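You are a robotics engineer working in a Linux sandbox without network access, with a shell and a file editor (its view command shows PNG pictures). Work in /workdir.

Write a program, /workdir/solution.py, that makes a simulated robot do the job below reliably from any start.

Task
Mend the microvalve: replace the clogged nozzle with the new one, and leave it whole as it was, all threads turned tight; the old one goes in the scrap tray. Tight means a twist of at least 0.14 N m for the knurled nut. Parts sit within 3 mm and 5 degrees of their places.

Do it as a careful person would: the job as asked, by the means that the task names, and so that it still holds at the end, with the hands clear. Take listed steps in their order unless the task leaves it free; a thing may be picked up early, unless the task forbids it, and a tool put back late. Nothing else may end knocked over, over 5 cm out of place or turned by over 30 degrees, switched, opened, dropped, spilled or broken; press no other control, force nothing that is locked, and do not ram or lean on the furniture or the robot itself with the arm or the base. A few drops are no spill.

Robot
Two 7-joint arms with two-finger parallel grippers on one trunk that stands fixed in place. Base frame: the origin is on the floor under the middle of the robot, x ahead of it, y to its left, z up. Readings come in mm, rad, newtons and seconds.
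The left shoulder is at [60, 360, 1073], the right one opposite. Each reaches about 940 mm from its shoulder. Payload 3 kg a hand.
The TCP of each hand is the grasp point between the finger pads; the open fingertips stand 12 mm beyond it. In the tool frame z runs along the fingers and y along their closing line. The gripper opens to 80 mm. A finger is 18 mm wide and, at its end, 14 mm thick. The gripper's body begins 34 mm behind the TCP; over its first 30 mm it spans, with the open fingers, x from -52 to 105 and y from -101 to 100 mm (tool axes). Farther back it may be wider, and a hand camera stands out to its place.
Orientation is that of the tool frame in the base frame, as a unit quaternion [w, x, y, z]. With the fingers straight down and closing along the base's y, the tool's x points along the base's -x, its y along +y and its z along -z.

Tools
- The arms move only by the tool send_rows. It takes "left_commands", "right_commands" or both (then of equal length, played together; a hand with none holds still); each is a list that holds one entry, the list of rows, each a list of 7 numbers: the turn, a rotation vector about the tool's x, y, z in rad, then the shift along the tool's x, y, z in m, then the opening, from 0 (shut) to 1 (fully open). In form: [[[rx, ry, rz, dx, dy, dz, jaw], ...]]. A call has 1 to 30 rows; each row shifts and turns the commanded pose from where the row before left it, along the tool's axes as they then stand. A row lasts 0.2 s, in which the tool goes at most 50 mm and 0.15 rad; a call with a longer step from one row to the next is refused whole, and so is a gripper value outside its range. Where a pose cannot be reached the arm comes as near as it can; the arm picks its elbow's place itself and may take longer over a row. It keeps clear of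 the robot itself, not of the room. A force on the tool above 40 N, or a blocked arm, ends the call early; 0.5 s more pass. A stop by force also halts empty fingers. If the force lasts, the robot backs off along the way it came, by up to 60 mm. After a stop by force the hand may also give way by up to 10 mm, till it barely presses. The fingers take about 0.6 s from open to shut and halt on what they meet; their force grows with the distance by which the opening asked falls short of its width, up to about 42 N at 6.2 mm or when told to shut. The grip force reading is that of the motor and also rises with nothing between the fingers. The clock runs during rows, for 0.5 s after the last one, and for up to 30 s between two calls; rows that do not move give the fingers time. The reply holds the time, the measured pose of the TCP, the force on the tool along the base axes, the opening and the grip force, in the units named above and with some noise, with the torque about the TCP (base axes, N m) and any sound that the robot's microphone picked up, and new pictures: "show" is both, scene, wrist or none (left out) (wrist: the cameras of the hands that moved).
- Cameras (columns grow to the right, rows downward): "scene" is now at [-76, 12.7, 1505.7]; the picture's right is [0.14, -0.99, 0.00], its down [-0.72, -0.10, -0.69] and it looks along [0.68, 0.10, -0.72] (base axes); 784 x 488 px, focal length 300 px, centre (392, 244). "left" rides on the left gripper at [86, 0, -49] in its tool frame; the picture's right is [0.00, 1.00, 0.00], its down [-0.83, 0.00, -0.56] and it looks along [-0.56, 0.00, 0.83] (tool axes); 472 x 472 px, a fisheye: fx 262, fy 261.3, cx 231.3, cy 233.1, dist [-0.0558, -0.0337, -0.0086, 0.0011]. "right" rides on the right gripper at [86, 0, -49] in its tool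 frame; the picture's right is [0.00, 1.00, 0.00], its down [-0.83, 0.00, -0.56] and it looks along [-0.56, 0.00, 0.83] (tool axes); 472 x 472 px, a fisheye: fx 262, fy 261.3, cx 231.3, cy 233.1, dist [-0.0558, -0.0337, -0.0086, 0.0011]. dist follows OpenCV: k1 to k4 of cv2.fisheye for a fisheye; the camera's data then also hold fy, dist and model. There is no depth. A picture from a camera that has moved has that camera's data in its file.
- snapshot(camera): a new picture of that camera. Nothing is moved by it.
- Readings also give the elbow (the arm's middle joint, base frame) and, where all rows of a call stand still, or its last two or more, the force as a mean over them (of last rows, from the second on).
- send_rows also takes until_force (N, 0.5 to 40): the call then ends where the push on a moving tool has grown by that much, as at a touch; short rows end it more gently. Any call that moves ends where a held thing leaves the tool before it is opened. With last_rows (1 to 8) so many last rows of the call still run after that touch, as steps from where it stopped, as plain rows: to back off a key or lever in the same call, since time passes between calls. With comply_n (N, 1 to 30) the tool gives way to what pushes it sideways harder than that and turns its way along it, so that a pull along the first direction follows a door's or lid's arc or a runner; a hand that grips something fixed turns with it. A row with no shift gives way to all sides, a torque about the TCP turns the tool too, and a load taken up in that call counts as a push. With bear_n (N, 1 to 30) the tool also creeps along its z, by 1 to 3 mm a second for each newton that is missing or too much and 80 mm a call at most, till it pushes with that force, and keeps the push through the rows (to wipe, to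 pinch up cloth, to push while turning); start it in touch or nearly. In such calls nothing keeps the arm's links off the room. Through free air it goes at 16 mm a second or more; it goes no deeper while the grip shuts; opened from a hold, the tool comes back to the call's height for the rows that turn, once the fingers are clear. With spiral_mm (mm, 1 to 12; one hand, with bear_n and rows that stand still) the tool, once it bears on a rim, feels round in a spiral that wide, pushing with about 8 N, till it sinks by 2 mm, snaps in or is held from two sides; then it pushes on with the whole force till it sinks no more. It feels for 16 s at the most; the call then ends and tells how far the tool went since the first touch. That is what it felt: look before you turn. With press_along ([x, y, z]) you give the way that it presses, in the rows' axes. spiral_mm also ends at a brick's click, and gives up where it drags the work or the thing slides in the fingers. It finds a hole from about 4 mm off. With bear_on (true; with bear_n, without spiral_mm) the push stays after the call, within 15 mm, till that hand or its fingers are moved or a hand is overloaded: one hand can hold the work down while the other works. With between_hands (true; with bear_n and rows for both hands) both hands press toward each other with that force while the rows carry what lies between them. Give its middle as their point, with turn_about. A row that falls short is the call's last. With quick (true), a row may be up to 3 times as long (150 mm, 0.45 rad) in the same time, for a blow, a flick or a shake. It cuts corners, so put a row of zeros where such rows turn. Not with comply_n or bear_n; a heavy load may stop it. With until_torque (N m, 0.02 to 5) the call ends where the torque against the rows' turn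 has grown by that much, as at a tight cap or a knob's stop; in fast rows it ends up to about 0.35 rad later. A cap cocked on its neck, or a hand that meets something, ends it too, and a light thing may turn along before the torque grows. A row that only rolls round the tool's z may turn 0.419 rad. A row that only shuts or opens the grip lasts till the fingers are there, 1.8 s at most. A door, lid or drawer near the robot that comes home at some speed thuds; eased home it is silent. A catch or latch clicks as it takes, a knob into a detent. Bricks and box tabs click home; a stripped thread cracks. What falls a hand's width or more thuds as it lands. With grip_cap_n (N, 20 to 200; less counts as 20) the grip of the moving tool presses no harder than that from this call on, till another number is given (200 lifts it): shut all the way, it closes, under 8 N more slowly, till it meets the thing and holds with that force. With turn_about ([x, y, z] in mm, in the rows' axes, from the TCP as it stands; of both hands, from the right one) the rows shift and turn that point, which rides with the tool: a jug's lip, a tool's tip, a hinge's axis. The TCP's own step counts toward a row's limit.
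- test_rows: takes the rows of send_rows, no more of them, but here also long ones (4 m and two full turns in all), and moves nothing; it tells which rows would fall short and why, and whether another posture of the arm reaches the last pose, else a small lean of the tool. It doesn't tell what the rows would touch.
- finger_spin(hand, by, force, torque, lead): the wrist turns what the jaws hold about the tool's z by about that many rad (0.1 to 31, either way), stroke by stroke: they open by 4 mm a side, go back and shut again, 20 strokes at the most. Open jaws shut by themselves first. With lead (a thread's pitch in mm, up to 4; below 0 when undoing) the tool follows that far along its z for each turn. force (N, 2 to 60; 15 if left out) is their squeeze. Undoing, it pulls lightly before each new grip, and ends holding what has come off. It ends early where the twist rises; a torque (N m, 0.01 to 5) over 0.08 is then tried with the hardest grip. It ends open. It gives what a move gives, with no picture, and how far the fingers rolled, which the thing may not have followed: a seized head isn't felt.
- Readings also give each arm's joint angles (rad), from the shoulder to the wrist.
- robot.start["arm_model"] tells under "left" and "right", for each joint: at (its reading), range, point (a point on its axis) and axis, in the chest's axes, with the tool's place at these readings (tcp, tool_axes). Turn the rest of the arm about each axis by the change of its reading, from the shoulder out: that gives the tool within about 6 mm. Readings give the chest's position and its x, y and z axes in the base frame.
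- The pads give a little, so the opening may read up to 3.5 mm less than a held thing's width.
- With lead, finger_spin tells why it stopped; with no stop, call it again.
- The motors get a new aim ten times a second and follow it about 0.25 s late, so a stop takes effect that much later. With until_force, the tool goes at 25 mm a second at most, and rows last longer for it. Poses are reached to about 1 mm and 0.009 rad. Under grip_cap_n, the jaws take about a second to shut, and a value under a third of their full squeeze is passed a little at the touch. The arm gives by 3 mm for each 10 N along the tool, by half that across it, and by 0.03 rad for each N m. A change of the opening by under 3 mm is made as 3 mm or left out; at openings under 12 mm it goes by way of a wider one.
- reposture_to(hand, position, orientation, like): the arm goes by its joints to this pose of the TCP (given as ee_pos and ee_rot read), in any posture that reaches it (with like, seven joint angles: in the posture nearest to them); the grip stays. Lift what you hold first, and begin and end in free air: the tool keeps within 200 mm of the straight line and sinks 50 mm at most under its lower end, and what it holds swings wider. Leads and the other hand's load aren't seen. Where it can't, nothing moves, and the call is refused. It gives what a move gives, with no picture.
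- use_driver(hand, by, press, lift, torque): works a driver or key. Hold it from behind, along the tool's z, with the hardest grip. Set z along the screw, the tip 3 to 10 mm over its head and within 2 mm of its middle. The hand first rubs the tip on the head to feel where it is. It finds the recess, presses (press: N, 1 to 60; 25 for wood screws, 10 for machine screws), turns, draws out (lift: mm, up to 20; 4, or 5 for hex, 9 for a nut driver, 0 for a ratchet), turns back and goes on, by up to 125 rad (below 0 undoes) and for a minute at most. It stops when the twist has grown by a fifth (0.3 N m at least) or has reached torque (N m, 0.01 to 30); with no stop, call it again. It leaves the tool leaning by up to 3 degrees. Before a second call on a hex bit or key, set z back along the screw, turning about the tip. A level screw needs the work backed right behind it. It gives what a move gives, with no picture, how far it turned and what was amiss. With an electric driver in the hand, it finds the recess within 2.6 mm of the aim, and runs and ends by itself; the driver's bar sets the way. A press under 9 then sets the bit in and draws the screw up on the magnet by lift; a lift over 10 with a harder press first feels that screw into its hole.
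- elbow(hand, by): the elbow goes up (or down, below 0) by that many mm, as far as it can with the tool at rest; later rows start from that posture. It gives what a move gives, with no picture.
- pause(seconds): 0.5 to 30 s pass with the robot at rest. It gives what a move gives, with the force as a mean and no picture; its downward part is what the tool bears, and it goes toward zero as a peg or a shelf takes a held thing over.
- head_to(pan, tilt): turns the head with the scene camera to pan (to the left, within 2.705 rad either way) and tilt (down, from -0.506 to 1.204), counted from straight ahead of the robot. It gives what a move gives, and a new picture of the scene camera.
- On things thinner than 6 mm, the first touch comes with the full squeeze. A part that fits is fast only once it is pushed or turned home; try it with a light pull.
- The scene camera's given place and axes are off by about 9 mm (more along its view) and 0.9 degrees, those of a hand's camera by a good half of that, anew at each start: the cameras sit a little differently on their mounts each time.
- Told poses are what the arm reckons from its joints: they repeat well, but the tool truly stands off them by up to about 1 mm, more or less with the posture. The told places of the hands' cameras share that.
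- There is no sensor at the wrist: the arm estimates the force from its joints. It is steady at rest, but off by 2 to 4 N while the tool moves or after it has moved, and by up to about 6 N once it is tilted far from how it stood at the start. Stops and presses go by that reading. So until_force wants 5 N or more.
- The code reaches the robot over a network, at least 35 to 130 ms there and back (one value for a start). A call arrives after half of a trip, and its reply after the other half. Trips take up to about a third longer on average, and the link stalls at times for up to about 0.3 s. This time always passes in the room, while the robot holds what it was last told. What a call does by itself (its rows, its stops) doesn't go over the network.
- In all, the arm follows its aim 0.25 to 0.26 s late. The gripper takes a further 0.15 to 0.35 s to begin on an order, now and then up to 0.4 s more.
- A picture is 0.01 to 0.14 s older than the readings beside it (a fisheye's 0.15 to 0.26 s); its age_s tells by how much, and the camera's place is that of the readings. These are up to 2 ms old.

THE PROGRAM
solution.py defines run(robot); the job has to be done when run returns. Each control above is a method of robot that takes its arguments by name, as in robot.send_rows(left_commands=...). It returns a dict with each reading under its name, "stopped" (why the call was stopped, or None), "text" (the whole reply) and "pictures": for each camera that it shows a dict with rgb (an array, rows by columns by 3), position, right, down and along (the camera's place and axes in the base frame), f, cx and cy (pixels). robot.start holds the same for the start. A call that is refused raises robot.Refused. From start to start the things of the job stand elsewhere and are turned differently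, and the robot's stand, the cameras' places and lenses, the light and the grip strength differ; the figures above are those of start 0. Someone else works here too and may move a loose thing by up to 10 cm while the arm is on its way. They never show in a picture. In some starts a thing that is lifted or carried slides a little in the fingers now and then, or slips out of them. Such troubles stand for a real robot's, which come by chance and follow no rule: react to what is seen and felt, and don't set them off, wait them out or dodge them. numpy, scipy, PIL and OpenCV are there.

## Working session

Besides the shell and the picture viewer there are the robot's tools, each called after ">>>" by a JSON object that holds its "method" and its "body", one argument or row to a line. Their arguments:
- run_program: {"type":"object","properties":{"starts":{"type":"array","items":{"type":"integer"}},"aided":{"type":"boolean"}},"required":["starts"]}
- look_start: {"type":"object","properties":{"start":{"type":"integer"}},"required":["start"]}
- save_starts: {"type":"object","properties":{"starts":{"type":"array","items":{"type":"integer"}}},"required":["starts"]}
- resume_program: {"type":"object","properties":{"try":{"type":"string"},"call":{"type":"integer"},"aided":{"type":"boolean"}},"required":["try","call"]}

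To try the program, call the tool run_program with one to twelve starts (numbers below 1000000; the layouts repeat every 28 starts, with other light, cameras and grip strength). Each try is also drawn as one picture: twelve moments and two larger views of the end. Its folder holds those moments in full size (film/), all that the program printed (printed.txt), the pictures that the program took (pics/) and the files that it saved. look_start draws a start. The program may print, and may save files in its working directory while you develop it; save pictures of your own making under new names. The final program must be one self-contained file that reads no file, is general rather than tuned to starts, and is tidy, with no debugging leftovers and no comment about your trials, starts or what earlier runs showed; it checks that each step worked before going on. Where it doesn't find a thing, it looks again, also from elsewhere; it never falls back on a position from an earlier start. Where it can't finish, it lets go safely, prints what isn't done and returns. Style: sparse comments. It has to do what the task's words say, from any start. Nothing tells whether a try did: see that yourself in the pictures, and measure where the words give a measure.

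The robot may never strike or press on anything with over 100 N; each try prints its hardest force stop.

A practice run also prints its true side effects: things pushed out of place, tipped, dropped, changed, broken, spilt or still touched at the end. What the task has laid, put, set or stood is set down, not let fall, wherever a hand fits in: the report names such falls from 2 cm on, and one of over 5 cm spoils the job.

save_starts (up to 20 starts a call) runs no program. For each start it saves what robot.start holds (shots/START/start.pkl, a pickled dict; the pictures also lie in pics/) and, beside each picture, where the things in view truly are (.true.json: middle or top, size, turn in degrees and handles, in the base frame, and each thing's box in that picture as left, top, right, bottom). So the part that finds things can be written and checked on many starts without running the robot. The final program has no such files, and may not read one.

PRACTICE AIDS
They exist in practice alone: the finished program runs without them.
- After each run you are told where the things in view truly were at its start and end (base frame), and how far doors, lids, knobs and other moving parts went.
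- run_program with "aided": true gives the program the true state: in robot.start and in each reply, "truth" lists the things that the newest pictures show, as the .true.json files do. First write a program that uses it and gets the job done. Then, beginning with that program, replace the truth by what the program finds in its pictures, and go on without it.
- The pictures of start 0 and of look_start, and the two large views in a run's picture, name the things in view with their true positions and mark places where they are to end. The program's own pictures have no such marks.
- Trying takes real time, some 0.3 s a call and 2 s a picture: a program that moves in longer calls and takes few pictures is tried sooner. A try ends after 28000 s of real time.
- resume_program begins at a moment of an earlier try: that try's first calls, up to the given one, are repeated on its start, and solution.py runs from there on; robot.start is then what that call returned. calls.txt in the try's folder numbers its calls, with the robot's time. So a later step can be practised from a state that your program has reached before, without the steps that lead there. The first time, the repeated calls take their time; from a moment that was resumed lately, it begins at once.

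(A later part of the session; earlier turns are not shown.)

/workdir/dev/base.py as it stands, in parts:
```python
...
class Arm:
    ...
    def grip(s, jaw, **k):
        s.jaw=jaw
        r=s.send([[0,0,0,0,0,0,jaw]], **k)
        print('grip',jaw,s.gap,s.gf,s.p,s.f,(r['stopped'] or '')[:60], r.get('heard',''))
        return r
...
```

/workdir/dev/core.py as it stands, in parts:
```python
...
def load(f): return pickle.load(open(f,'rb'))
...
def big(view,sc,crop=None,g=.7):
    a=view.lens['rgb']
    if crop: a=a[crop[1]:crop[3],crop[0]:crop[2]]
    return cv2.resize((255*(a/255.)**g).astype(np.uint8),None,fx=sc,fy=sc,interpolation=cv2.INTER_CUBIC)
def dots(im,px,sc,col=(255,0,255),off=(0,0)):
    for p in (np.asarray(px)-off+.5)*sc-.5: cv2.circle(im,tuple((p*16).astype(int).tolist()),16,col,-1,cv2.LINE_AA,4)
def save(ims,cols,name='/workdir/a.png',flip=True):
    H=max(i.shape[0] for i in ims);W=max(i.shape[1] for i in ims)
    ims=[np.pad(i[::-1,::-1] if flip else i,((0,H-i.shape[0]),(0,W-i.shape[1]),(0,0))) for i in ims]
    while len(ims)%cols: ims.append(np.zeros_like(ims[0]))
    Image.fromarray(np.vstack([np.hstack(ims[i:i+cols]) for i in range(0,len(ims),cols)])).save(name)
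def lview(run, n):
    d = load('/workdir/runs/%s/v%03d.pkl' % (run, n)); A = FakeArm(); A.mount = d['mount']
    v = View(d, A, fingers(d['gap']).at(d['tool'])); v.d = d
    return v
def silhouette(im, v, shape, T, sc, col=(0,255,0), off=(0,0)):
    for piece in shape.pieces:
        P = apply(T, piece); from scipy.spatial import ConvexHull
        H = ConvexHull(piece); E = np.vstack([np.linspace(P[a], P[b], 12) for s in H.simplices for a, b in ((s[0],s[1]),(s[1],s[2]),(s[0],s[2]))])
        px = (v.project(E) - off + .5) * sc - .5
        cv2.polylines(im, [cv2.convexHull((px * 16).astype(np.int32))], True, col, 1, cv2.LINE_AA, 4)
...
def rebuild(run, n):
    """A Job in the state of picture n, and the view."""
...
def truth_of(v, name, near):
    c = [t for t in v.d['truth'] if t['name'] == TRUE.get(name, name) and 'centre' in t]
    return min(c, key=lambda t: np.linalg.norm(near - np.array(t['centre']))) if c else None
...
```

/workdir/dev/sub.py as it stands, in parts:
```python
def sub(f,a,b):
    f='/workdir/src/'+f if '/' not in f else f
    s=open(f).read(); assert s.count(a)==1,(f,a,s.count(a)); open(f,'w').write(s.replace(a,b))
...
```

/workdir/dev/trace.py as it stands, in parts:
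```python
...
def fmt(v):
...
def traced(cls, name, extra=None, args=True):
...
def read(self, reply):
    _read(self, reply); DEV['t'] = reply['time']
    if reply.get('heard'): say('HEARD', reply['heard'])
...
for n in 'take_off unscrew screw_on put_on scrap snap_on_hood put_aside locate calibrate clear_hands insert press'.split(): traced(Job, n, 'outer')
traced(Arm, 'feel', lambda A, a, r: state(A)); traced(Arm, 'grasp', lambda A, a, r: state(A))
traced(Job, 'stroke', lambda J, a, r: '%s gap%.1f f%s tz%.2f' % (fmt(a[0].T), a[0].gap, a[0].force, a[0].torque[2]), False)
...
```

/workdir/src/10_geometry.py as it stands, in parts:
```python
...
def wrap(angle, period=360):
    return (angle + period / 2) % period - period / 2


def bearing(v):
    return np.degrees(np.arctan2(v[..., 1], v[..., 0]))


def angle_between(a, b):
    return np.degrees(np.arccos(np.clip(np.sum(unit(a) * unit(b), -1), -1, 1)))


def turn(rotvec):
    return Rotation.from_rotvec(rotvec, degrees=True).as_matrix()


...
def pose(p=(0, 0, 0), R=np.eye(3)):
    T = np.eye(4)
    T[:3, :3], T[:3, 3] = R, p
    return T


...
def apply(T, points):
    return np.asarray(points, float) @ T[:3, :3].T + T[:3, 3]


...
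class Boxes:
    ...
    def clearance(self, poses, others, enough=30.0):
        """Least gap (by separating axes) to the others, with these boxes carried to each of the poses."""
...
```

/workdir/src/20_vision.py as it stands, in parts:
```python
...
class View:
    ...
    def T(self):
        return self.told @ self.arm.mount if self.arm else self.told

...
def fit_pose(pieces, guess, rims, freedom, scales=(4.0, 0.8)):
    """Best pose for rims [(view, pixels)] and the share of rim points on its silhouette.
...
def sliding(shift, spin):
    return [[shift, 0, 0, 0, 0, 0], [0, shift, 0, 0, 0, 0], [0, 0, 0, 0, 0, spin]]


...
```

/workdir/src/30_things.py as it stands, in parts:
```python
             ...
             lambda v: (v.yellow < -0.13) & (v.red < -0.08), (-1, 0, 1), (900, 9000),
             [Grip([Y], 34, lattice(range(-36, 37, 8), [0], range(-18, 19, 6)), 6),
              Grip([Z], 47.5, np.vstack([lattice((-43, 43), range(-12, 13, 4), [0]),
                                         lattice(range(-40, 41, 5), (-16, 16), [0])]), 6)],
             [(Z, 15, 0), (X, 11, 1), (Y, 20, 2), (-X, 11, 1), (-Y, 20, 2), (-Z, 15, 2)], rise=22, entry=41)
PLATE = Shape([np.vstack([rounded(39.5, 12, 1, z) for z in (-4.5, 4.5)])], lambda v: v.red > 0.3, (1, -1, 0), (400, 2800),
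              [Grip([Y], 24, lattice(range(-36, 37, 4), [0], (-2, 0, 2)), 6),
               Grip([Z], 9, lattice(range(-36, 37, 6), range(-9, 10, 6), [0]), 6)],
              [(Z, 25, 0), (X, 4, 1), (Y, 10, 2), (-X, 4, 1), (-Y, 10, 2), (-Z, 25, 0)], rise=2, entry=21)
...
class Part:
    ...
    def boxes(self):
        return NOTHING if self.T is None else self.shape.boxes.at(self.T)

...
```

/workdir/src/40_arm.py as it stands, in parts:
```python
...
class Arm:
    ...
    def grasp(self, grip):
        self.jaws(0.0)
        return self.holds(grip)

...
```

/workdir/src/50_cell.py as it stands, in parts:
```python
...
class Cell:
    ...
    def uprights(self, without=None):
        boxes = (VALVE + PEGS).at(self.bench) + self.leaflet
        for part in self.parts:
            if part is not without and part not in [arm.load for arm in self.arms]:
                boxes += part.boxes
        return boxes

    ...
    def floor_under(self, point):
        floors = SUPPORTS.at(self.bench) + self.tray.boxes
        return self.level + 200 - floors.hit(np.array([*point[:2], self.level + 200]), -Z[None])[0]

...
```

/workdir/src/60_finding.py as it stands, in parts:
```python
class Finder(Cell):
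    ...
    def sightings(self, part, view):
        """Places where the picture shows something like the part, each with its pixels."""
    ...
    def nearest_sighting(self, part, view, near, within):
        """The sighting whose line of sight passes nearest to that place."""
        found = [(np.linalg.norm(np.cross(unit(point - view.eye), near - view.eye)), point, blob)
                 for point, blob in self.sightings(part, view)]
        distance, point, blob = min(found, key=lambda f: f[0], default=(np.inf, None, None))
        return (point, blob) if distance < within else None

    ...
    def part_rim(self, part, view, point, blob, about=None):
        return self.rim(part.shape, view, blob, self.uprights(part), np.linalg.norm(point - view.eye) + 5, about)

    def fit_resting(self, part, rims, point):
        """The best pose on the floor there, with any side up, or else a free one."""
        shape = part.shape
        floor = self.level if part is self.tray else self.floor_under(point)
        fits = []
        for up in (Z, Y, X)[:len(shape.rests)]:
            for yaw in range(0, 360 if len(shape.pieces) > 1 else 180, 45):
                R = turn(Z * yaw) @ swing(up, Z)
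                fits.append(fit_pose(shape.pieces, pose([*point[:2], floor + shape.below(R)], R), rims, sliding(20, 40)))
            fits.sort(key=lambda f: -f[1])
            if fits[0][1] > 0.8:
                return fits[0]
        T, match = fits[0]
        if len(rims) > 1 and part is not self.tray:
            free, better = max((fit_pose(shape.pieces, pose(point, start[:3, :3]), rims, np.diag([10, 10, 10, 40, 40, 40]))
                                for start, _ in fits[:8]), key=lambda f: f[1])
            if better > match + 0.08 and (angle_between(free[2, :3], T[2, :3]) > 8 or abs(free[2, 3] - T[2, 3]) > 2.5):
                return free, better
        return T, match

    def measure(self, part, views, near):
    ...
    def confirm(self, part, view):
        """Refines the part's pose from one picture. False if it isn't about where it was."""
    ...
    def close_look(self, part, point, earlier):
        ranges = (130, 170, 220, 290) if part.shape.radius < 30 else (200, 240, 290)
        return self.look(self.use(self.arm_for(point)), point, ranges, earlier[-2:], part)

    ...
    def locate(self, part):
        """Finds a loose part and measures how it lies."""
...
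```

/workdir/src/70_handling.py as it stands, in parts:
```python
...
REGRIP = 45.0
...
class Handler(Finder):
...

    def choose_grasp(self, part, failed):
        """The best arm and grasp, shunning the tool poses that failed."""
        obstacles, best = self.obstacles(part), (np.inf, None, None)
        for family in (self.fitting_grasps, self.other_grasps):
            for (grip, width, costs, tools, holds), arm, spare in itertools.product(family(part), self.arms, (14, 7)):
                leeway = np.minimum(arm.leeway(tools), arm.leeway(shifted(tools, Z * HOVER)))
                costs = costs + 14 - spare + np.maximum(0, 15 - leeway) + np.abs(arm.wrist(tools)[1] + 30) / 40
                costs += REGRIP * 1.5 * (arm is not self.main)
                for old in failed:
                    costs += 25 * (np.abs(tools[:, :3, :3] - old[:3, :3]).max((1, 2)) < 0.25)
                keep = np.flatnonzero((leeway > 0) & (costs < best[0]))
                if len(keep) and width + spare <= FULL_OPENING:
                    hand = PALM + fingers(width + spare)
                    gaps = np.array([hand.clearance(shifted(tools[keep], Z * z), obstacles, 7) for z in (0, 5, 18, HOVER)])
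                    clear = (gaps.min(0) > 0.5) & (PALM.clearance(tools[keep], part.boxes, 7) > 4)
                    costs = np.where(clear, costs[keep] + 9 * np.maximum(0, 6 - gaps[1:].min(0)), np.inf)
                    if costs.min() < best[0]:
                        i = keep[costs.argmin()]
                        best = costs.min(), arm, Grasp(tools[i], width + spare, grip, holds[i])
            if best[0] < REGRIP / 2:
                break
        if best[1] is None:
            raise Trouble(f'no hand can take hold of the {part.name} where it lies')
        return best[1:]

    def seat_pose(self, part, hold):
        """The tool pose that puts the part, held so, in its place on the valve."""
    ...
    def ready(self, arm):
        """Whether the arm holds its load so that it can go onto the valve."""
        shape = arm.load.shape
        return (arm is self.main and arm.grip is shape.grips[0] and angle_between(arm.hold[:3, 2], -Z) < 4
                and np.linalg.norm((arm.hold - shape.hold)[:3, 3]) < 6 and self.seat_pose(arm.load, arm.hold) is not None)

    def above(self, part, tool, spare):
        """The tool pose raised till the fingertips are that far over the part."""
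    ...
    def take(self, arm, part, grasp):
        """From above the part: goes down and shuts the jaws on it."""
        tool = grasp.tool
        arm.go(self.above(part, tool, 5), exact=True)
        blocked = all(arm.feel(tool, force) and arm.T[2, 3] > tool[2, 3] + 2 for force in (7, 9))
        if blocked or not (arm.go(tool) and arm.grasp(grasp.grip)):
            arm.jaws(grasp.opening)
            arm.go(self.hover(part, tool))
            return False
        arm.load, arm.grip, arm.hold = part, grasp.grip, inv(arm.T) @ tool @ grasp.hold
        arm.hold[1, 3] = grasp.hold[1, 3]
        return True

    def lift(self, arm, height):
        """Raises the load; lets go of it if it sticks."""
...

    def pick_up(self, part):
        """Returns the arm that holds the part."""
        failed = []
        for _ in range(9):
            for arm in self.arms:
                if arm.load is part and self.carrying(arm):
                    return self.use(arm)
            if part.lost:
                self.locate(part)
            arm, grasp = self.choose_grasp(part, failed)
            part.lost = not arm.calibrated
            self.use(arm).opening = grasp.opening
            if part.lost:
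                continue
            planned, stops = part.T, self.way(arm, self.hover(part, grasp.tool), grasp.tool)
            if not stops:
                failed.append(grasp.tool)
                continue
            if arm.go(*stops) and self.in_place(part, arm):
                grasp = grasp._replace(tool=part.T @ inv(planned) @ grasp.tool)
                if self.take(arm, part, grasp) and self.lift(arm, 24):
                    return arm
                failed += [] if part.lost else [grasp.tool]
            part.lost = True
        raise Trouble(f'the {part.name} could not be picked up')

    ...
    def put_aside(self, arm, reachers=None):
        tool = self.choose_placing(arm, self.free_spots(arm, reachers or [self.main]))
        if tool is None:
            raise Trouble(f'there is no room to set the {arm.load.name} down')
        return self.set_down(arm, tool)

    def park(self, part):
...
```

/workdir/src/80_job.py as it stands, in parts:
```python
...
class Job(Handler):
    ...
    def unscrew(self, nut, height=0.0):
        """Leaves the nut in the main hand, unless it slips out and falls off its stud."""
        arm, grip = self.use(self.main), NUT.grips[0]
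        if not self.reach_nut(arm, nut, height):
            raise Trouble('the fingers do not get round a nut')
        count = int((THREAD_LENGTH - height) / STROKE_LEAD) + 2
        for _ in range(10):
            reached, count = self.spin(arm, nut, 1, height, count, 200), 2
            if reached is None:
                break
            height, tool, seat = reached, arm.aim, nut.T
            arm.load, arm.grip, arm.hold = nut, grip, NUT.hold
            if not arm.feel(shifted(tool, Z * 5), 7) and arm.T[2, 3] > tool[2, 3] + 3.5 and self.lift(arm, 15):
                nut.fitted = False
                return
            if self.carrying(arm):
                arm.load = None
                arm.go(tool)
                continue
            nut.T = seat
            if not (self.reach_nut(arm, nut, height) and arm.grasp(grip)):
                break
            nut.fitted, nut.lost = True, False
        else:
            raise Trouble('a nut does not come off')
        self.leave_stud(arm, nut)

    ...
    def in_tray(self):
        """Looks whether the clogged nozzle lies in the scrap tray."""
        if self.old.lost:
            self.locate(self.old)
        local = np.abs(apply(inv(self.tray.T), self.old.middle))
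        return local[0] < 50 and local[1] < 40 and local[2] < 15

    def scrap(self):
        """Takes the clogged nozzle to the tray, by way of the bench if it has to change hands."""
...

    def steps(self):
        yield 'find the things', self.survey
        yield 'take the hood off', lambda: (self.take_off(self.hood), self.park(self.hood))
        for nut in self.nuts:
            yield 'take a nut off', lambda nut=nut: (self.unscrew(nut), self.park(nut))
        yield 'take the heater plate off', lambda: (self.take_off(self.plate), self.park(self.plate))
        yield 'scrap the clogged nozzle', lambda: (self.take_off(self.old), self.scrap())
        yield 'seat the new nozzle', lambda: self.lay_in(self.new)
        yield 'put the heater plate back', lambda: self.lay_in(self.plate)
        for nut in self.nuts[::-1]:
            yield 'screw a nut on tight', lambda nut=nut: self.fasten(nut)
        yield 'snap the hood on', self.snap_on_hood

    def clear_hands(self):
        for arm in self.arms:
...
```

```bash
cd /workdir && grep -v stroke runs/025_start21/trace.txt | tail -60 | cut -c1-190; echo ======; grep -v stroke runs/025_start13/trace.txt | tail -42 | cut -c1-190
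```

```text
  440   choose_grasp -> (L,<[-129.9 -150.    14.5] h1 p-0> open24 grip17 hold[0. 0. 0.]) 
  442   confirm clogged nozzle v20 -> True <[-129.9 -150.1   14.5] y-29 t0@-49> err[ 0.1 -0.4  0.8] dyaw1 truetilt0
  446   feel <[-129.9 -150.1   14.5] h1 p-0> 7 -> False <[-130.2 -150.6   14.4] h0 p-0> gap24.4 f[ 1.  -2.   2.4]  
  449   grasp grip17 -> True <[-130.1 -150.6   14.7] h0 p-0> gap16.4 f[ 1.2 -1.9  2.4]  
  450   choose_placing -> None 
  450   > put_aside L (L,R)
  450    choose_placing -> <[-130.2 -150.    14.7] h-0 p-0> 
  455    feel <[-130.2 -150.     6.7] h-0 p-0> 6 -> True <[-130.2 -150.3   14.5] h-0 p-0> gap16.4 f[-0.9 -1.9  3. ] stopped in row 9 (left hand): the force on the too 
  458    confirm clogged nozzle v21 -> True <[-129.8 -150.3   14.5] y-31 t0@-149> err[ 0.  -0.6  0.8] dyaw-0 truetilt0
  458   in_tray -> False 
  458   choose_grasp -> (L,<[-129.8 -150.3   14.5] h-1 p-0> open24 grip17 hold[0. 0. 0.]) 
  460   confirm clogged nozzle v22 -> True <[-130.1 -150.1   14.5] y-30 t0@-148> err[-0.1 -0.3  0.8] dyaw0 truetilt0
  465   feel <[-130.1 -150.1   14.5] h-0 p-0> 7 -> False <[-130.5 -150.5   13.8] h-0 p0> gap24.4 f[ 0.7 -1.2  2.2]  
  468   grasp grip17 -> True <[-130.5 -150.4   13.9] h-0 p0> gap16.4 f[ 0.7 -1.1  2.1]  
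  469   choose_placing -> None 
  469   > put_aside L (L,R)
  469    choose_placing -> <[-130.4 -150.    13.9] h-0 p-0> 
  474    feel <[-130.4 -150.     5.9] h-0 p-0> 6 -> True <[-130.5 -150.    14. ] h-0 p0> gap16.4 f[-0.4 -2.7  2.9] stopped in row 9 (left hand): the force on the too 
  477    confirm clogged nozzle v23 -> True <[-130.2 -149.7   14.5] y-29 t0@-66> err[ 0.2 -0.9  0.8] dyaw1 truetilt0
  477   in_tray -> False 
  477   choose_grasp -> (L,<[-130.2 -149.7   14.5] h1 p-0> open24 grip17 hold[0. 0. 0.]) 
  479   confirm clogged nozzle v24 -> True <[-130.  -149.8   14.5] y-30 t0@-68> err[ 0.2 -1.1  0.8] dyaw0 truetilt0
  484   feel <[-130.  -149.8   14.5] h-0 p-0> 7 -> False <[-130.1 -149.5   13.6] h-0 p0> gap24.4 f[-0.2 -2.1  1.9]  
  486   grasp grip17 -> True <[-130.1 -149.3   13.9] h-0 p0> gap16.4 f[ 0.  -2.1  1.9]  
  488   choose_placing -> None 
  488   > put_aside L (L,R)
  488    choose_placing -> <[-130.1 -150.    13.9] h-0 p-0> 
  492    feel <[-130.1 -150.     5.9] h-0 p-0> 6 -> True <[-130.9 -150.1   14. ] h-0 p0> gap16.4 f[ 0.8 -1.9  1.9] stopped in row 9 (left hand): the force on the too 
  495    confirm clogged nozzle v25 -> True <[-130.7 -149.8   14.5] y-30 t0@-136> err[-0.3 -0.6  0.8] dyaw0 truetilt0
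  495   in_tray -> False 
  495   choose_grasp -> (L,<[-130.7 -149.8   14.5] h0 p-0> open24 grip17 hold[0. 0. 0.]) 
  497   confirm clogged nozzle v26 -> True <[-130.6 -149.8   14.5] y-30 t0@-136> err[-0.1 -0.7  0.8] dyaw0 truetilt0
  504   feel <[-130.6 -149.8   14.5] h0 p-0> 7 -> False <[-130.6 -150.9   13.3] h0 p0> gap24.4 f[-0.2 -2.6  1.9]  
  506   grasp grip17 -> True <[-130.7 -150.8   13.5] h0 p0> gap16.4 f[ 0.4 -2.7  1.8]  
  508   choose_placing -> None 
  508   > put_aside L (L,R)
  508    choose_placing -> <[-130.2 -150.    13.6] h-0 p-0> 
  513    feel <[-130.2 -150.     5.6] h-0 p-0> 6 -> True <[-130.7 -150.4   13.5] h-0 p0> gap16.4 f[ 0.8 -1.9  1.4] stopped in row 9 (left hand): the force on the too 
  516    confirm clogged nozzle v27 -> True <[-130.2 -150.5   14.5] y-29 t0@-158> err[ 0.6 -0.5  0.8] dyaw1 truetilt0
  516   in_tray -> False 
  516   choose_grasp -> (L,<[-130.2 -150.5   14.5] h1 p-0> open24 grip17 hold[0. 0. 0.]) 
  518   confirm clogged nozzle v28 -> True <[-130.4 -150.6   14.5] y-30 t0@-158> err[ 0.4 -0.4  0.8] dyaw0 truetilt0
  524   feel <[-130.4 -150.6   14.5] h-0 p-0> 7 -> False <[-129.5 -150.5   14.7] h-0 p-0> gap24.4 f[-0.1 -2.9  1.8]  
  527   grasp grip17 -> True <[-129.7 -150.3   14.8] h-1 p-0> gap16.4 f[ 0.  -3.   1.9]  
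  528   choose_placing -> None 
  528   > put_aside L (L,R)
  528    choose_placing -> <[-129.3 -150.    14.8] h-0 p-0> 
  533    feel <[-129.3 -150.     6.8] h-0 p-0> 6 -> True <[-129.4 -149.5   14.9] h-0 p-0> gap16.4 f[ 0.3 -3.3  1.5] stopped in row 9 (left hand): the force on the too 
  536    confirm clogged nozzle v29 -> True <[-129.5 -149.4   14.5] y-29 t0@86> err[-0.2 -1.2  0.8] dyaw1 truetilt0
  536   in_tray -> False 
  536   choose_grasp -> (L,<[-129.5 -149.4   14.5] h1 p-0> open24 grip17 hold[0. 0. 0.]) 
  538   confirm clogged nozzle v30 -> True <[-129.7 -149.3   14.5] y-29 t0@86> err[-0.2 -0.9  0.8] dyaw1 truetilt0
  544   feel <[-129.7 -149.3   14.5] h1 p-0> 7 -> False <[-130.2 -149.6   14.5] h0 p0> gap24.4 f[ 0.3 -1.7  0.7]  
  547   grasp grip17 -> True <[-130.2 -149.5   14.6] h0 p0> gap16.4 f[ 0.3 -1.7  0.6]  
  548   choose_placing -> None 
  548   > put_aside L (L,R)
  548    choose_placing -> <[-130.5 -150.    14.6] h-0 p-0> 
  554    feel <[-130.5 -150.     6.6] h-0 p-0> 6 -> True <[-130.7 -150.9   14.6] h-0 p-0> gap16.4 f[-0.7 -2.5  1.4] stopped in row 9 (left hand): the force on the too 
  556    confirm clogged nozzle v31 -> True <[-130.  -149.1   14.5] y-30 t0@-113> err[ 0.7 -0.6  0.8] dyaw0 truetilt0
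  556  > clear_hands
======
  314   choose_placing -> <[ -90.  -170.    15.5] h-120 p-0> 
  320   feel <[ -90.  -170.     7.5] h-120 p-0> 6 -> True <[ -89.3 -170.    16.2] h-120 p0> gap19.8 f[-0.3 -1.1  1.6] stopped in row 9 (right hand): the force on the to 
  324   confirm nut v9 -> True <[ -89.5 -170.2    7. ] y-120 t0@-127> err[-0.5 -0.3  0.1] dyaw-11 truetilt0
  324  > take_off heater plate
  331   feel <[ 0.  0. 90.] h180 p-0> 7 -> False <[ 0.6  0.4 89.6] h-180 p0> gap34.8 f[-0.1  0.   0.7]  
  333   grasp grip24 -> True <[ 0.5  0.4 89.5] h180 p0> gap23.7 f[-0.5  0.3  1. ]  
  335  > put_aside R
  335   choose_placing -> <[-189.6 -189.9   13.6] h-165 p-0> 
  342   feel <[-189.6 -189.9    5.6] h-165 p-0> 6 -> True <[-189.8 -189.2   13.6] h-165 p0> gap23.7 f[-0.5 -0.9 -0.1] stopped in row 9 (right hand): the force on the to 
  345   confirm heater plate v10 -> True <[-190.1 -190.4    4.5] y15 t0@-97> err[-0.7 -1.3  0.6] dyaw-0 truetilt0
  345  > take_off clogged nozzle
  355   feel <[ 0.   0.  80.5] h-150 p-0> 7 -> False <[-0.   0.4 80.9] h-150 p0> gap28.6 f[-0.2 -0.4  0.2]  
  358   grasp grip17 -> True <[ 0.   0.4 80.8] h-150 p-0> gap16.4 f[0.6 0.6 0.1]  
  359  > scrap
  359   choose_placing -> <[  82.2 -152.2   18.8] h-165 p-0> 
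  363   confirm scrap tray v11 -> True <[  80.5 -153.    11. ] y15 t0@15> err[-1.2 -0.6  0.1] dyaw0 truetilt0
  368   feel <[  82.2 -152.2   10.8] h-165 p-0> 6 -> True <[  82.2 -151.9   18.6] h-165 p-0> gap16.4 f[-0.6 -1.  -0.9] stopped in row 9 (right hand): the force on the to 
  371   confirm clogged nozzle v12 -> True <[  82.2 -152.6   18.5] y-16 t0@116> err[-0.7 -0.4  0.6] dyaw-1 truetilt0
  371   in_tray -> True 
  371  > put_on new nozzle
  371   > locate new nozzle
  374    look -> v13 <[104.9 -24.   70.9] h-165 p-0>
  379    look -> v14 <[128.3  -6.6  69.9] h60 p-0>
  379    measure new nozzle (v13,v14) [121.9 -18.1  11.6] -> (0.8,<[119.5 -18.3  14.5] y-133 t0@-133>)  m0.76 err[-0.3 -1.1  0.6] dyaw-4 truetilt0
  379   choose_grasp -> (R,<[119.5 -18.3  14.5] h137 p0> open24 grip17 hold[0. 0. 0.]) 
  385   confirm new nozzle v15 -> True <[119.2 -18.2  14.5] y-131 t0@-131> err[-0.4 -0.8  0.6] dyaw-2 truetilt0
  391   feel <[119.2 -18.2  14.5] h139 p0> 7 -> False <[118.7 -18.5  14.9] h140 p0> gap24.4 f[-0.1 -1.3  0.8]  
  394   grasp grip17 -> True <[119.2 -18.7  14.9] h140 p-0> gap16.4 f[ 0.2 -1.6  0.8]  
  398   check_hold R -> None v16 hold [-0.7  0.   0.7] tilt -0.0 err[ 0.4  0.  -0.6] dyaw-0 truetilt0
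  398   > insert R
  404    feel <[-0.2 -0.3 78.2] h150 p0> 6 -> False <[ 0.3  0.4 80.5] h150 p-0> gap16.4 f[ 0.9 -0.5  5.3]  
  408  confirm new nozzle v17 -> True <[ 0.5 -0.8 80.5] y1 t0@0> err[ 0.1 -1.4  0.6] dyaw1 truetilt0
  408  seated new nozzle -> True 
  408  > put_on heater plate
  408   choose_grasp -> (R,<[-190.1 -190.4   14. ] h-165 p0> open38 grip24 hold[0.  0.  9.5]) 
  412   confirm heater plate v18 -> False <[-190.1 -190.4    4.5] y15 t0@-97> err[ 31.3 -78.3   0.6] dyaw-0 truetilt0
  412   > locate heater plate
  414    look -> v19 <[-165.  -184.3  121.6] h-165 p0>
  417    look -> v20 <[-238.8 -142.2  120.5] h-150 p0>
  422    look -> v21 <[-253.8 -179.4  120.2] h105 p-0>
  422    measure heater plate (v20,v21) [-260.8 -155.1    3.6] -> (0.9,<[-267.6 -158.1    5.7] y14 t12@109>)  m0.87 err[-0.6 -0.6  1.8] dyaw-1 truetilt0
  422  > clear_hands
```

```bash
cd /workdir && cat > t.py <<'E'
exec(open('dev/core.py').read())
J,A,v = rebuild('025_start13', 21); vs=[lview('025_start13',n) for n in (19,20,21)]
tr=truth_of(v,'heater plate',J.plate.middle); print(tr)
Tt=pose(tr['centre'],turn(Z*tr['yaw']))
ims=[]
for vv in vs:
    im=big(vv,1.4); silhouette(im,vv,PLATE,Tt,1.4)
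    for p,b in J.sightings(J.plate,vv): dots(im,J.part_rim(J.plate,vv,p,b)[1],1.4)
    ims.append(im)
save(ims,3)
seen=[(vv,*J.nearest_sighting(J.plate,vv,Tt[:3,3],90)) for vv in vs[1:]]
rims=[J.part_rim(J.plate,vv,p,b) for vv,p,b in seen]
print(fit_pose(PLATE.pieces,pose([*Tt[:2,3],J.level+4.5],Tt[:3,:3]),rims,sliding(20,40)), J.level)
print(fit_pose(PLATE.pieces,pose([*Tt[:2,3],J.level+4.5],Tt[:3,:3]),rims,sliding(20,40)+[[0,0,3,0,0,0]]))
E
python3 t.py
```

```text
{'name': 'heater plate', 'centre': [359.0, 87.0, 724.0], 'size': [79.0, 24.0, 9.0], 'yaw': -30.0, 'tilt': 0, 'foot_top_z': [720.0, 729.0]}
(array([[  0.87,   0.5 ,   0.  , 358.59],
       [ -0.5 ,   0.87,   0.  ,  86.47],
       [  0.  ,   0.  ,   1.  , 724.6 ],
       [  0.  ,   0.  ,   0.  ,   1.  ]]), 0.6696556999606887) 720.0994888901967
(array([[  0.87,   0.5 ,   0.  , 358.63],
       [ -0.5 ,   0.87,   0.  ,  86.51],
       [  0.  ,   0.  ,   1.  , 724.18],
       [  0.  ,   0.  ,   0.  ,   1.  ]]), 0.6639318146565785)
```

View /workdir/a.png

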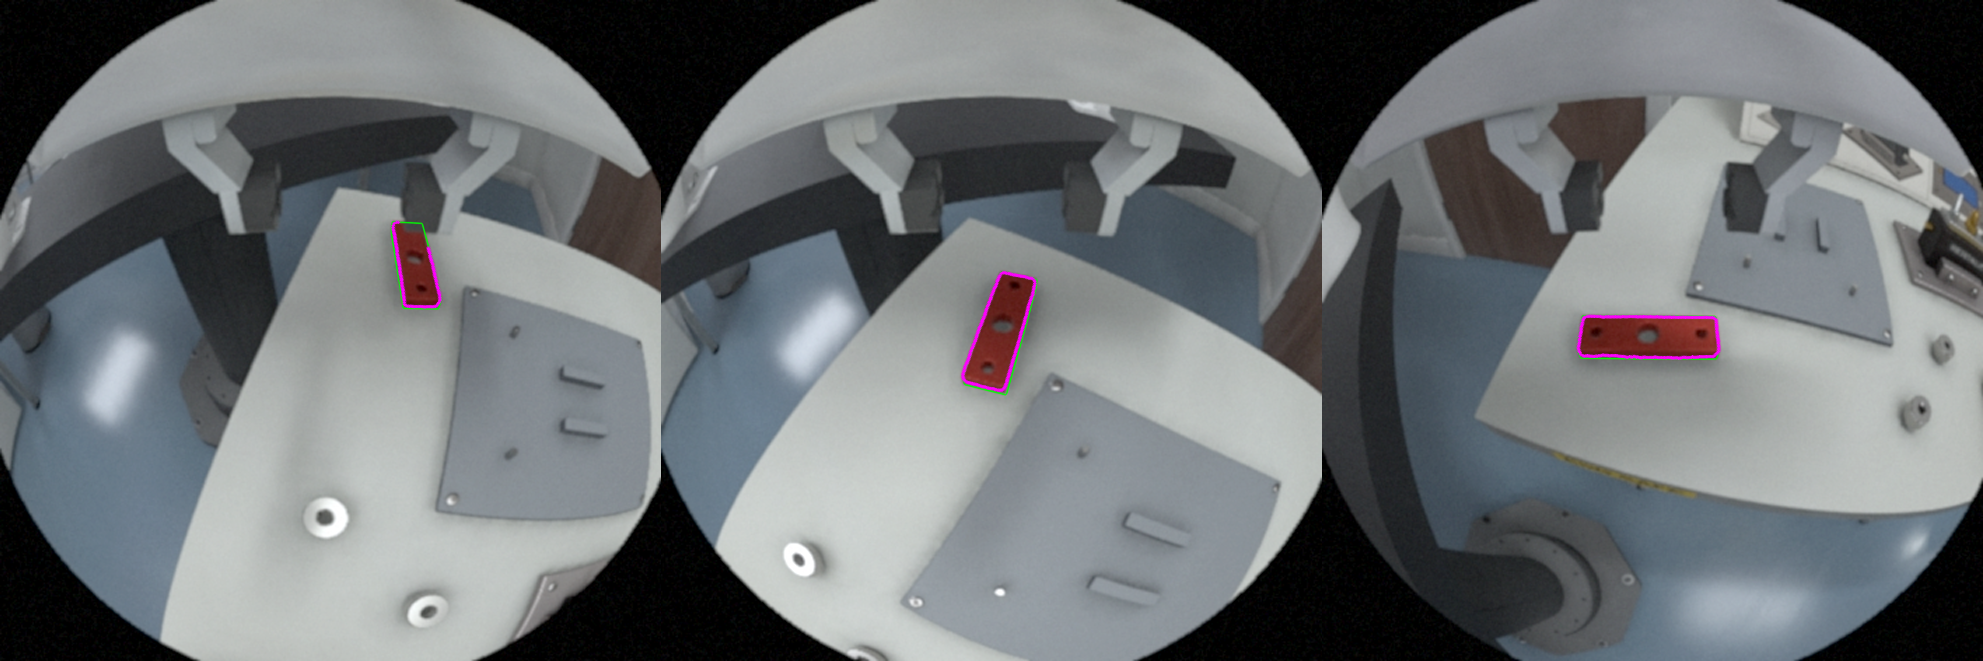

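```bash
cd /workdir && for s in 11 8 17; do echo == $s; n=$(grep -n "tighten.*False" runs/025_start$s/trace.txt | head -1 | cut -d: -f1); sed -n "$((n-4)),$((n+9))p" runs/025_start$s/trace.txt | cut -c1-170; grep -n "finger_spin" runs/025_start$s/calls.txt | cut -c1-260; done; grep -n -i "40 N\|force stop\|above" runs/025_start8/calls.txt runs/025_start17/calls.txt | cut -c1-300 | head
```

```text
== 11
  594   stroke -> True <[ 29.9   0.7 100.6] h-52 p-0> gap20.6 f[ 2.4 -1.   1. ] tz-0.08
  599   stroke -> True <[ 30.    0.6 100.6] h-52 p-0> gap20.6 f[ 2.9 -3.2  0.1] tz0.06
  604   stroke -> True <[ 29.2   1.6 101.3] h-52 p-0> gap19.9 f[3.3 1.9 2.7] tz0.04
  609   stroke -> True <[ 29.3   1.5 100.8] h-52 p-0> gap19.9 f[3.  1.1 0.7] tz0.12
  660   tighten L nut -> False 
  669   feel <[ 30.3   0.2 101. ] h-0 p-0> -> True <[ 30.8  -0.2 111. ] h0 p-0> gap0.0 f[ 1.4 -0.3  0.1] stopped in row 6 (left hand): the force on the too 
  671   touch_top L [30.3  0.2 99. ] -44.8 -> 818.6 
  678   feel <[ 30.3   0.2 100.5] h-0 p-0> 7 -> False <[ 30.5   0.1 100.9] h-0 p0> gap30.1 f[0.8 0.  1.3]  
  682   stroke -> True <[ 30.8  -0.1 100.8] h-52 p-0> gap20.6 f[ 1.6 -1.8  0.2] tz-0.17
  687   stroke -> True <[ 30.5   0.2 100.8] h-52 p-0> gap20.6 f[-0.6  0.2  2. ] tz-0.11
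  704   tighten L nut -> True 
  713   feel <[ 30.4   0.3 101. ] h-0 p-0> -> True <[ 30.6   0.4 111.3] h0 p0> gap0.0 f[ 0.7 -0.4  1.3] stopped in row 5 (left hand): the force on the too 
  714   touch_top L [30.4  0.3 99. ] -44.8 -> 818.9 
  714  > put_on nut
251:251 623.9 s finger_spin
254:254 646.8 s finger_spin
257:257 660.0 s finger_spin
274:274 703.8 s finger_spin
319:319 862.5 s finger_spin
322:322 881.1 s finger_spin
== 8
  701   stroke -> True <[-28.9  -1.5 100.9] h-52 p0> gap20.6 f[-5.4 -2.4  1.1] tz0.06
  706   stroke -> True <[-29.9  -0.  100.5] h-52 p-0> gap20.2 f[-4.3  0.  -1. ] tz0.31
  711   stroke -> True <[-30.3   0.5 100.5] h-52 p-0> gap20.1 f[-2.6 -0.2 -1. ] tz0.11
  716   stroke -> True <[-30.1   0.3 100.4] h-52 p-0> gap20.1 f[-4.3  1.6 -0.8] tz0.10
  784   tighten L nut -> False 
  793   feel <[-29.9   0.1 101. ] h0 p-0> -> True <[-29.9   0.6 111.9] h0 p0> gap0.0 f[-0.2 -1.7 -0.7] stopped in row 5 (left hand): the force on the too 
  794   touch_top L [-29.9   0.1  99. ] -90.1 -> 819.0 
  800   feel <[-29.9   0.1 100.9] h0 p-0> 7 -> False <[-29.8   0.1 100.9] h-0 p0> gap29.9 f[-0.2 -0.3 -0.3]  
  804   stroke -> True <[-30.2   0.4 101.3] h-52 p-0> gap20.6 f[-1.6 -1.1  0.6] tz0.07
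  809   stroke -> True <[-30.1   0.3 101. ] h-52 p-0> gap20.6 f[-3.  -0.6  2.8] tz0.24
  814   stroke -> True <[-30.3   0.4 100.5] h-52 p-0> gap20.6 f[-2.3  0.1 -0.4] tz0.07
  831   tighten L nut -> True 
  840   feel <[-29.9   0.1 101. ] h0 p-0> -> True <[-30.3  -0.  111.7] h-0 p0> gap0.0 f[-0.2 -2.1  0.4] stopped in row 5 (left hand): the force on the too 
  842   touch_top L [-29.9   0.1  99. ] -90.1 -> 818.8 
226:226 570.3 s finger_spin
273:273 739.6 s finger_spin
276:276 761.3 s finger_spin
279:279 783.9 s finger_spin
296:296 831.2 s finger_spin
== 17
  682   stroke -> True <[-30.1   0.  100.6] h-52 p0> gap20.6 f[0.  2.  1.1] tz0.13
  687   stroke -> True <[-29.7  -0.7 100.4] h-52 p-0> gap20.2 f[-0.4  0.5  1.9] tz0.00
  692   stroke -> True <[-29.8  -0.5 100.8] h-52 p-0> gap20.0 f[-1.8  0.7  4.1] tz-0.06
  697   stroke -> True <[-29.7  -0.7 100.6] h-52 p-0> gap20.0 f[-0.7  2.1  3.2] tz-0.04
  756   tighten L nut -> False 
  764   feel <[-30.1  -0.1 101. ] h-0 p-0> -> True <[-30.   -1.7 111.7] h0 p-0> gap3.0 f[-4.4  1.6  0.8] stopped in row 4 (left hand): the force on the too 
  765   touch_top L [-30.1  -0.1  99. ] -90.1 -> 818.9 
  770   feel <[-30.1  -0.1 100.7] h-0 p-0> 7 -> False <[-30.1   0.  100.9] h0 p-0> gap30.1 f[ 0.1 -0.2  1.5]  
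  774   stroke -> True <[-30.1  -0.3 100.9] h-52 p-0> gap20.3 f[-0.5  0.   4.2] tz-0.04
  779   stroke -> True <[-30.3  -0.1 100.6] h-52 p-0> gap20.5 f[0.  0.3 2.6] tz0.01
  796   tighten L nut -> True 
  804   feel <[-30.2  -0.1 101. ] h-0 p-0> -> True <[-30.4  -0.1 111.6] h-0 p-0> gap0.0 f[-0.3  1.3  3. ] stopped in row 4 (left hand): the force on the too 
  805   touch_top L [-30.2  -0.1  99. ] -90.1 -> 818.8 
  805  > snap_on_hood
226:226 549.9 s finger_spin
278:278 720.3 s finger_spin
281:281 741.6 s finger_spin
284:284 755.7 s finger_spin
300:300 795.7 s finger_spin
```

```bash
cd /workdir && awk '$1>=575 && $1<=615' runs/025_start17/trace.txt | cut -c1-200; echo; awk '$1>=355 && $1<=500' runs/025_start18/trace.txt | cut -c1-180
```

```text
  578   check_hold L -> None v24 hold [-0.7  0.   7.7] tilt -0.1 err[-0.4  0.2  0.5] dyaw-17 truetilt0
  578   > insert L
  583    feel <[-30.1   0.4  96.7] h-0 p-0> 6 -> True <[-30.4   0.6 111.5] h-0 p0> gap19.8 f[0.2 0.4 2. ] stopped in row 4 (left hand): the force on the too 
  584    feel <[-30.4   0.6  96.7] h-0 p-0> 9 -> True <[-30.6   0.4 111.1] h-0 p0> gap19.8 f[0.1 0.1 1.8] stopped in row 3 (left hand): the force on the too 
  591    BEAR <[-30.7  -0.2 106. ] h0 p0> gap19.8 f[0.5 0.8 2. ] stopped in row 3 (left hand): it sank and bears ag  ["left joints allow a turn about the tool's z of: [3.316, -3.84]", 'the left tool w
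  592    feel <[-30.7  -0.2  96.7] h-0 p-0> 6 -> True <[-30.7  -0.2 106. ] h0 p0> gap19.8 f[0.3 0.4 2.3] stopped in row 2 (left hand): the force on the too 
  592  > screw_on nut
  597   stroke -> True <[-30.2  -0.4 106.5] h-52 p-0> gap20.6 f[-1.4  0.7  0.4] tz0.08
  602   stroke -> True <[-30.3  -0.2 106. ] h-52 p0> gap20.5 f[-1.9  0.3  1.7] tz-0.05
  606   stroke -> True <[-30.3  -0.3 105.6] h-52 p-0> gap20.3 f[-0.8  0.5  1.4] tz0.09
  611   stroke -> True <[-30.5   0.2 105. ] h-52 p-0> gap20.0 f[2.6 1.1 1. ] tz0.10

  356   confirm clogged nozzle v12 -> True <[137.5 -73.2  18.5] y-15 t0@99> err[0.  0.  0.8] dyaw-0 truetilt0
  356   in_tray -> True 
  356  > put_on new nozzle
  356   > locate new nozzle
  359    look -> v13 <[  5.6 129.5  69.5] h60 p-0>
  364    look -> v14 <[  9.3 109.5  69.9] h-45 p0>
  364    measure new nozzle (v13,v14) [ -0.1 118.9  11.6] -> (0.9,<[  1.1 120.5  14.5] y-146 t0@-146>)  m0.94 err[ 0.9 -0.4  0.8] dyaw-2 truetilt0
  364   choose_grasp -> (L,<[  1.1 120.5  14.5] h124 p0> open31 grip17 hold[0. 0. 0.]) 
  371   confirm new nozzle v15 -> True <[  0.7 121.1  14.5] y-144 t0@-144> err[1.  0.2 0.8] dyaw-0 truetilt0
  374   feel <[  0.7 121.1  14.5] h126 p0> 7 -> False <[  0.5 121.1  14.5] h126 p-0> gap31.2 f[-1.2  0.1  0.9]  
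  377   grasp grip17 -> True <[  0.6 121.   14.7] h126 p-0> gap16.3 f[-1.2  0.   1. ]  
  380   STOP <[  1.  120.8 132.1] h126 p-0> gap0.0 f[-1.4 -0.8  0.5] stopped in row 3 (left hand): the held thing left  
  380   > locate new nozzle
  382    look -> v16 <[ -5.6 132.3  72.8] h120 p-0>
  388    look -> v17 <[ 30.1 122.7  70.3] h-30 p-0>
  388    measure new nozzle (v16,v17) [ 18.1 129.4  11.6] -> (1.0,<[ 21.  133.3   7.5] y17 t103@28>)  m0.97 err[ 1.  -0.3  0.8] dyaw-12 truetilt103
  388   choose_grasp -> (L,<[ 11.6 126.9  16.5] h-122 p-10> open39 grip17 hold[ 9.8 -0.  11.2]) 
  396   confirm new nozzle v18 -> True <[ 20.3 132.9   7.5] y16 t103@28> err[ 0.2 -0.2  0.8] dyaw-12 truetilt103
  399   feel <[ 10.9 126.4  16.5] h-122 p-10> 7 -> False <[ 10.7 126.   16.7] h-122 p-10> gap39.1 f[-0.7 -0.7  1. ]  
  402   grasp grip17 -> True <[ 10.6 126.3  16.7] h-122 p-10> gap20.1 f[-0.8 -0.5  0.8]  
  403   > locate new nozzle
  404    STOP <[ 10.9 125.9  49.8] h-122 p-10> gap0.0 f[-0.4  0.2  0.5] stopped in row 1 (left hand): the held thing left  
  406    look -> v19 <[ 13.3 123.6  72.7] h-105 p-0>
  410    look -> v20 <[ 20.4 124.3  70.4] h-30 p0>
  410    measure new nozzle (v19,v20) [  8.7 130.6  11.6] -> (0.9,<[ 10.7 131.6   8.5] y-129 t90@51>)  m0.93 err[ 0.5 -0.3  0.8] dyaw16 truetilt90
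  410   choose_grasp -> (L,<[  5.7 126.6  13.9] h66 p-0> open36 grip17 hold[-7.   0.   5.4]) 
  416   confirm new nozzle v21 -> True <[ 11.1 131.9   8.5] y-129 t90@51> err[ 1.  -0.4  0.8] dyaw17 truetilt90
  421   feel <[  6.2 126.8  13.9] h66 p0> 7 -> False <[  6.3 126.7  14.3] h67 p0> gap36.1 f[-1.3 -0.1 -0.2]  
  423   grasp grip17 -> True <[  6.5 126.7  14.3] h67 p0> gap19.8 f[-1.3  0.  -0.3]  
  425   > put_aside L
  425    choose_placing -> <[-166.5 -144.    14.3] h-120 p-0> 
  436    feel <[-166.5 -144.     6.3] h-120 p-0> 6 -> True <[-166.5 -144.3   13.9] h-120 p-0> gap18.2 f[-1.5  0.3  0.1] stopped in row 9 (left hand): the force on the too 
  439   > locate new nozzle
  441    look -> v22 <[-176.1 -161.3   67.8] h-120 p0>
  445    look -> v23 <[-152.9 -148.5   69.9] h-30 p0>
  445    measure new nozzle (v22,v23) [-164.8 -141.7   11.6] -> (0.9,<[-168.7 -148.6    8.5] y61 t90@-119>)  m0.92 err[0.7 0.4 0.8] dyaw0 truetilt90
  445   choose_grasp -> (L,<[-172.8 -156.    15.5] h61 p15> open34 grip12 hold[-6.4 -0.   9. ]) 
  451   confirm new nozzle v24 -> True <[-168.5 -148.1    8.5] y61 t90@-119> err[1.2 0.6 0.8] dyaw0 truetilt90
  456   feel <[-172.6 -155.5   15.5] h61 p15> 7 -> False <[-172.6 -156.    15.9] h61 p15> gap34.6 f[ 0.1 -0.2 -1.1]  
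  459   grasp grip12 -> True <[-172.7 -155.9   16. ] h61 p15> gap10.6 f[-0.1 -0.2 -1.1]  
  461   > put_aside L
  461    choose_placing -> <[-152.  -146.5   27.5] h120 p-55> 
  468    feel <[-152.  -146.5   19.5] h120 p-55> 6 -> True <[-152.2 -146.5   26.2] h120 p-55> gap10.6 f[1.6 2.  1.2] stopped in row 9 (left hand): the force on the too 
  470   > locate new nozzle
  474    look -> v25 <[-149.5 -136.5   73. ] h90 p-0>
  479    look -> v26 <[-140.  -149.9   70.6] h-15 p-0>
  479    measure new nozzle (v25,v26) [-152.5 -147.3   11.6] -> (0.9,<[-152.4 -145.1   14.5] y-59 t0@-59>)  m0.94 err[0.7 0.3 0.8] dyaw-0 truetilt0
  479   choose_grasp -> (L,<[-152.4 -145.1   14.5] h-89 p0> open31 grip17 hold[0. 0. 0.]) 
  483   confirm new nozzle v27 -> True <[-152.4 -145.5   14.5] y-59 t0@-59> err[0.5 0.  0.8] dyaw-0 truetilt0
  487   feel <[-152.4 -145.5   14.5] h-89 p0> 7 -> False <[-152.  -145.6   15. ] h-90 p0> gap31.5 f[ 0.2 -0.1  0.9]  
  490   grasp grip17 -> True <[-152.1 -145.6   15. ] h-90 p0> gap16.3 f[ 0.4 -0.1  1.1]  
  495   check_hold L -> None v28 hold [-0.2  0.   0.2] tilt 0.5 err[0.2 0.2 1.1] dyaw0 truetilt0
  495   > insert L
```

```bash
cd /workdir && grep -h HEARD runs/02[1-5]_*/trace.txt | sed 's/^ *[0-9]* *//' | sort | uniq -c; cat > t.py <<'E'
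exec(open('dev/sub.py').read())
sub('60_finding.py','''            if better > match + 0.08 and (angle_between(free[2, :3], T[2, :3]) > 8 or abs(free[2, 3] - T[2, 3]) > 2.5):
                return free, better
        return T, match
''','''            differs = angle_between(free[2, :3], T[2, :3]) > 8 or abs(free[2, 3] - T[2, 3]) > 2.5
            if better > match + 0.08 and differs and (len(shape.pieces) > 1 or self.propped(part, free)):
                return free, better
        return T, match

    def propped(self, part, T):
        """Whether something is there for the part to lean on at that pose."""
        floors = [self.floor_under(corner) for corner in apply(T, part.shape.corners)]
        return np.ptp(floors) > 2 or part.shape.boxes.clearance(T, self.uprights(part))[0] < 4
''')
sub('30_things.py',"range(-18, 19, 6)), 6),","range(-18, 19, 6)), 20),")
sub('30_things.py',"(-2, 0, 2)), 6),","(-2, 0, 2)), 25),")
sub('30_things.py',"[0])]), 6)],","[0])]), 14)],")
sub('30_things.py',"range(-9, 10, 6), [0]), 6)],","range(-9, 10, 6), [0]), 25)],")
sub('70_handling.py','def choose_grasp(self, part, failed):','def choose_grasp(self, part, favourite, failed):')
sub('70_handling.py','(arm is not self.main)\n','(arm is not favourite)\n')
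sub('70_handling.py','''            if best[0] < REGRIP / 2:''','''            if best[0] < REGRIP / 2:''')
sub('70_handling.py','def pick_up(self, part):','def pick_up(self, part, favourite=None):')
sub('70_handling.py','self.choose_grasp(part, failed)','self.choose_grasp(part, favourite or self.main, failed)')
sub('70_handling.py','''        shape = arm.load.shape
        return (arm is self.main and arm.grip is shape.grips[0] and angle_between(arm.hold[:3, 2], -Z) < 4
                and np.linalg.norm((arm.hold - shape.hold)[:3, 3]) < 6 and self.seat_pose(arm.load, arm.hold) is not None)
''','''        shape = arm.load.shape
        return (arm is self.main and arm.grip is shape.grips[0] and arm.gap < arm.grip.width + 0.7
                and angle_between(arm.hold[:3, 2], -Z) < 4 and np.linalg.norm((arm.hold - shape.hold)[:3, 3]) < 6
                and self.seat_pose(arm.load, arm.hold) is not None)
''')
sub('70_handling.py','''        arm.hold[1, 3] = grasp.hold[1, 3]
''','''        arm.hold[1, 3] = grasp.hold[1, 3]
        if part.shape.flats and arm.gap < arm.grip.width + 0.7:
            arm.hold = arm.hold @ pose(R=turn(Z * wrap(bearing(arm.hold[1]), part.shape.symmetry)))
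''')
sub('80_job.py','''        for _ in range(10):
            if not any(arm.load for arm in self.arms) and self.in_tray():
                return
            arm = self.pick_up(self.old)
''','''        favourite = self.main
        for _ in range(10):
            if not any(arm.load for arm in self.arms) and self.in_tray():
                return
            arm = self.pick_up(self.old, favourite)
''')
sub('80_job.py','''            if tool is None:
                self.put_aside(arm, self.arms)
''','''            if tool is None:
                favourite = next(other for other in self.arms if other is not arm)
                self.put_aside(arm, self.arms)
''')
sub('80_job.py','''    def steps(self):''','''    def check_scrap(self):
        view = self.close_look(self.old, self.old.middle, [])
        if not self.confirm(self.old, view):
            self.old.lost = True
            self.locate(self.tray)
            self.scrap()

    def steps(self):''')
sub('80_job.py','''self.snap_on_hood
''','''self.snap_on_hood
        yield 'check the scrap tray', self.check_scrap
''')
sub('/workdir/dev/trace.py',"traced(Arm, 'feel'","traced(Arm, 'twist', lambda A, a, r: '%s gap%.1f f%s t%s | %s' % (fmt(A.T), A.gap, A.force, A.torque.round(2).tolist(), ' / '.join(l for l in A.reply['text'].split('\\n') if not l.startswith(('left', 'right', 'chest', 'head', 'time')))))\ntraced(Arm, 'feel'")
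E
python3 t.py; grep -n "fitting_grasps(self" -A9 src/70_handling.py | head -12
```

```text
     38 HEARD pop
     25 HEARD snap
      5 HEARD thud
42:    def fitting_grasps(self, part):
43-        """Grasps of an upright part with which it can go onto the valve."""
44-        shape = part.shape
45-        if angle_between(part.T[:3, 2], Z) < 5:
46-            upright = pose(part.middle, swing(part.T[:3, 2], Z) @ part.T[:3, :3])
47-            holds = [shape.hold @ pose(R=turn(Z * a)) for a in range(0, 360, min(shape.symmetry, 180))]
48-            holds = np.array([hold for hold in holds if self.seat_pose(part, hold) is not None]).reshape(-1, 4, 4)
49-            width = shape.grips[0].width
50-            yield shape.grips[0], width, np.zeros(len(holds)), upright @ inv(holds), holds
51-
```

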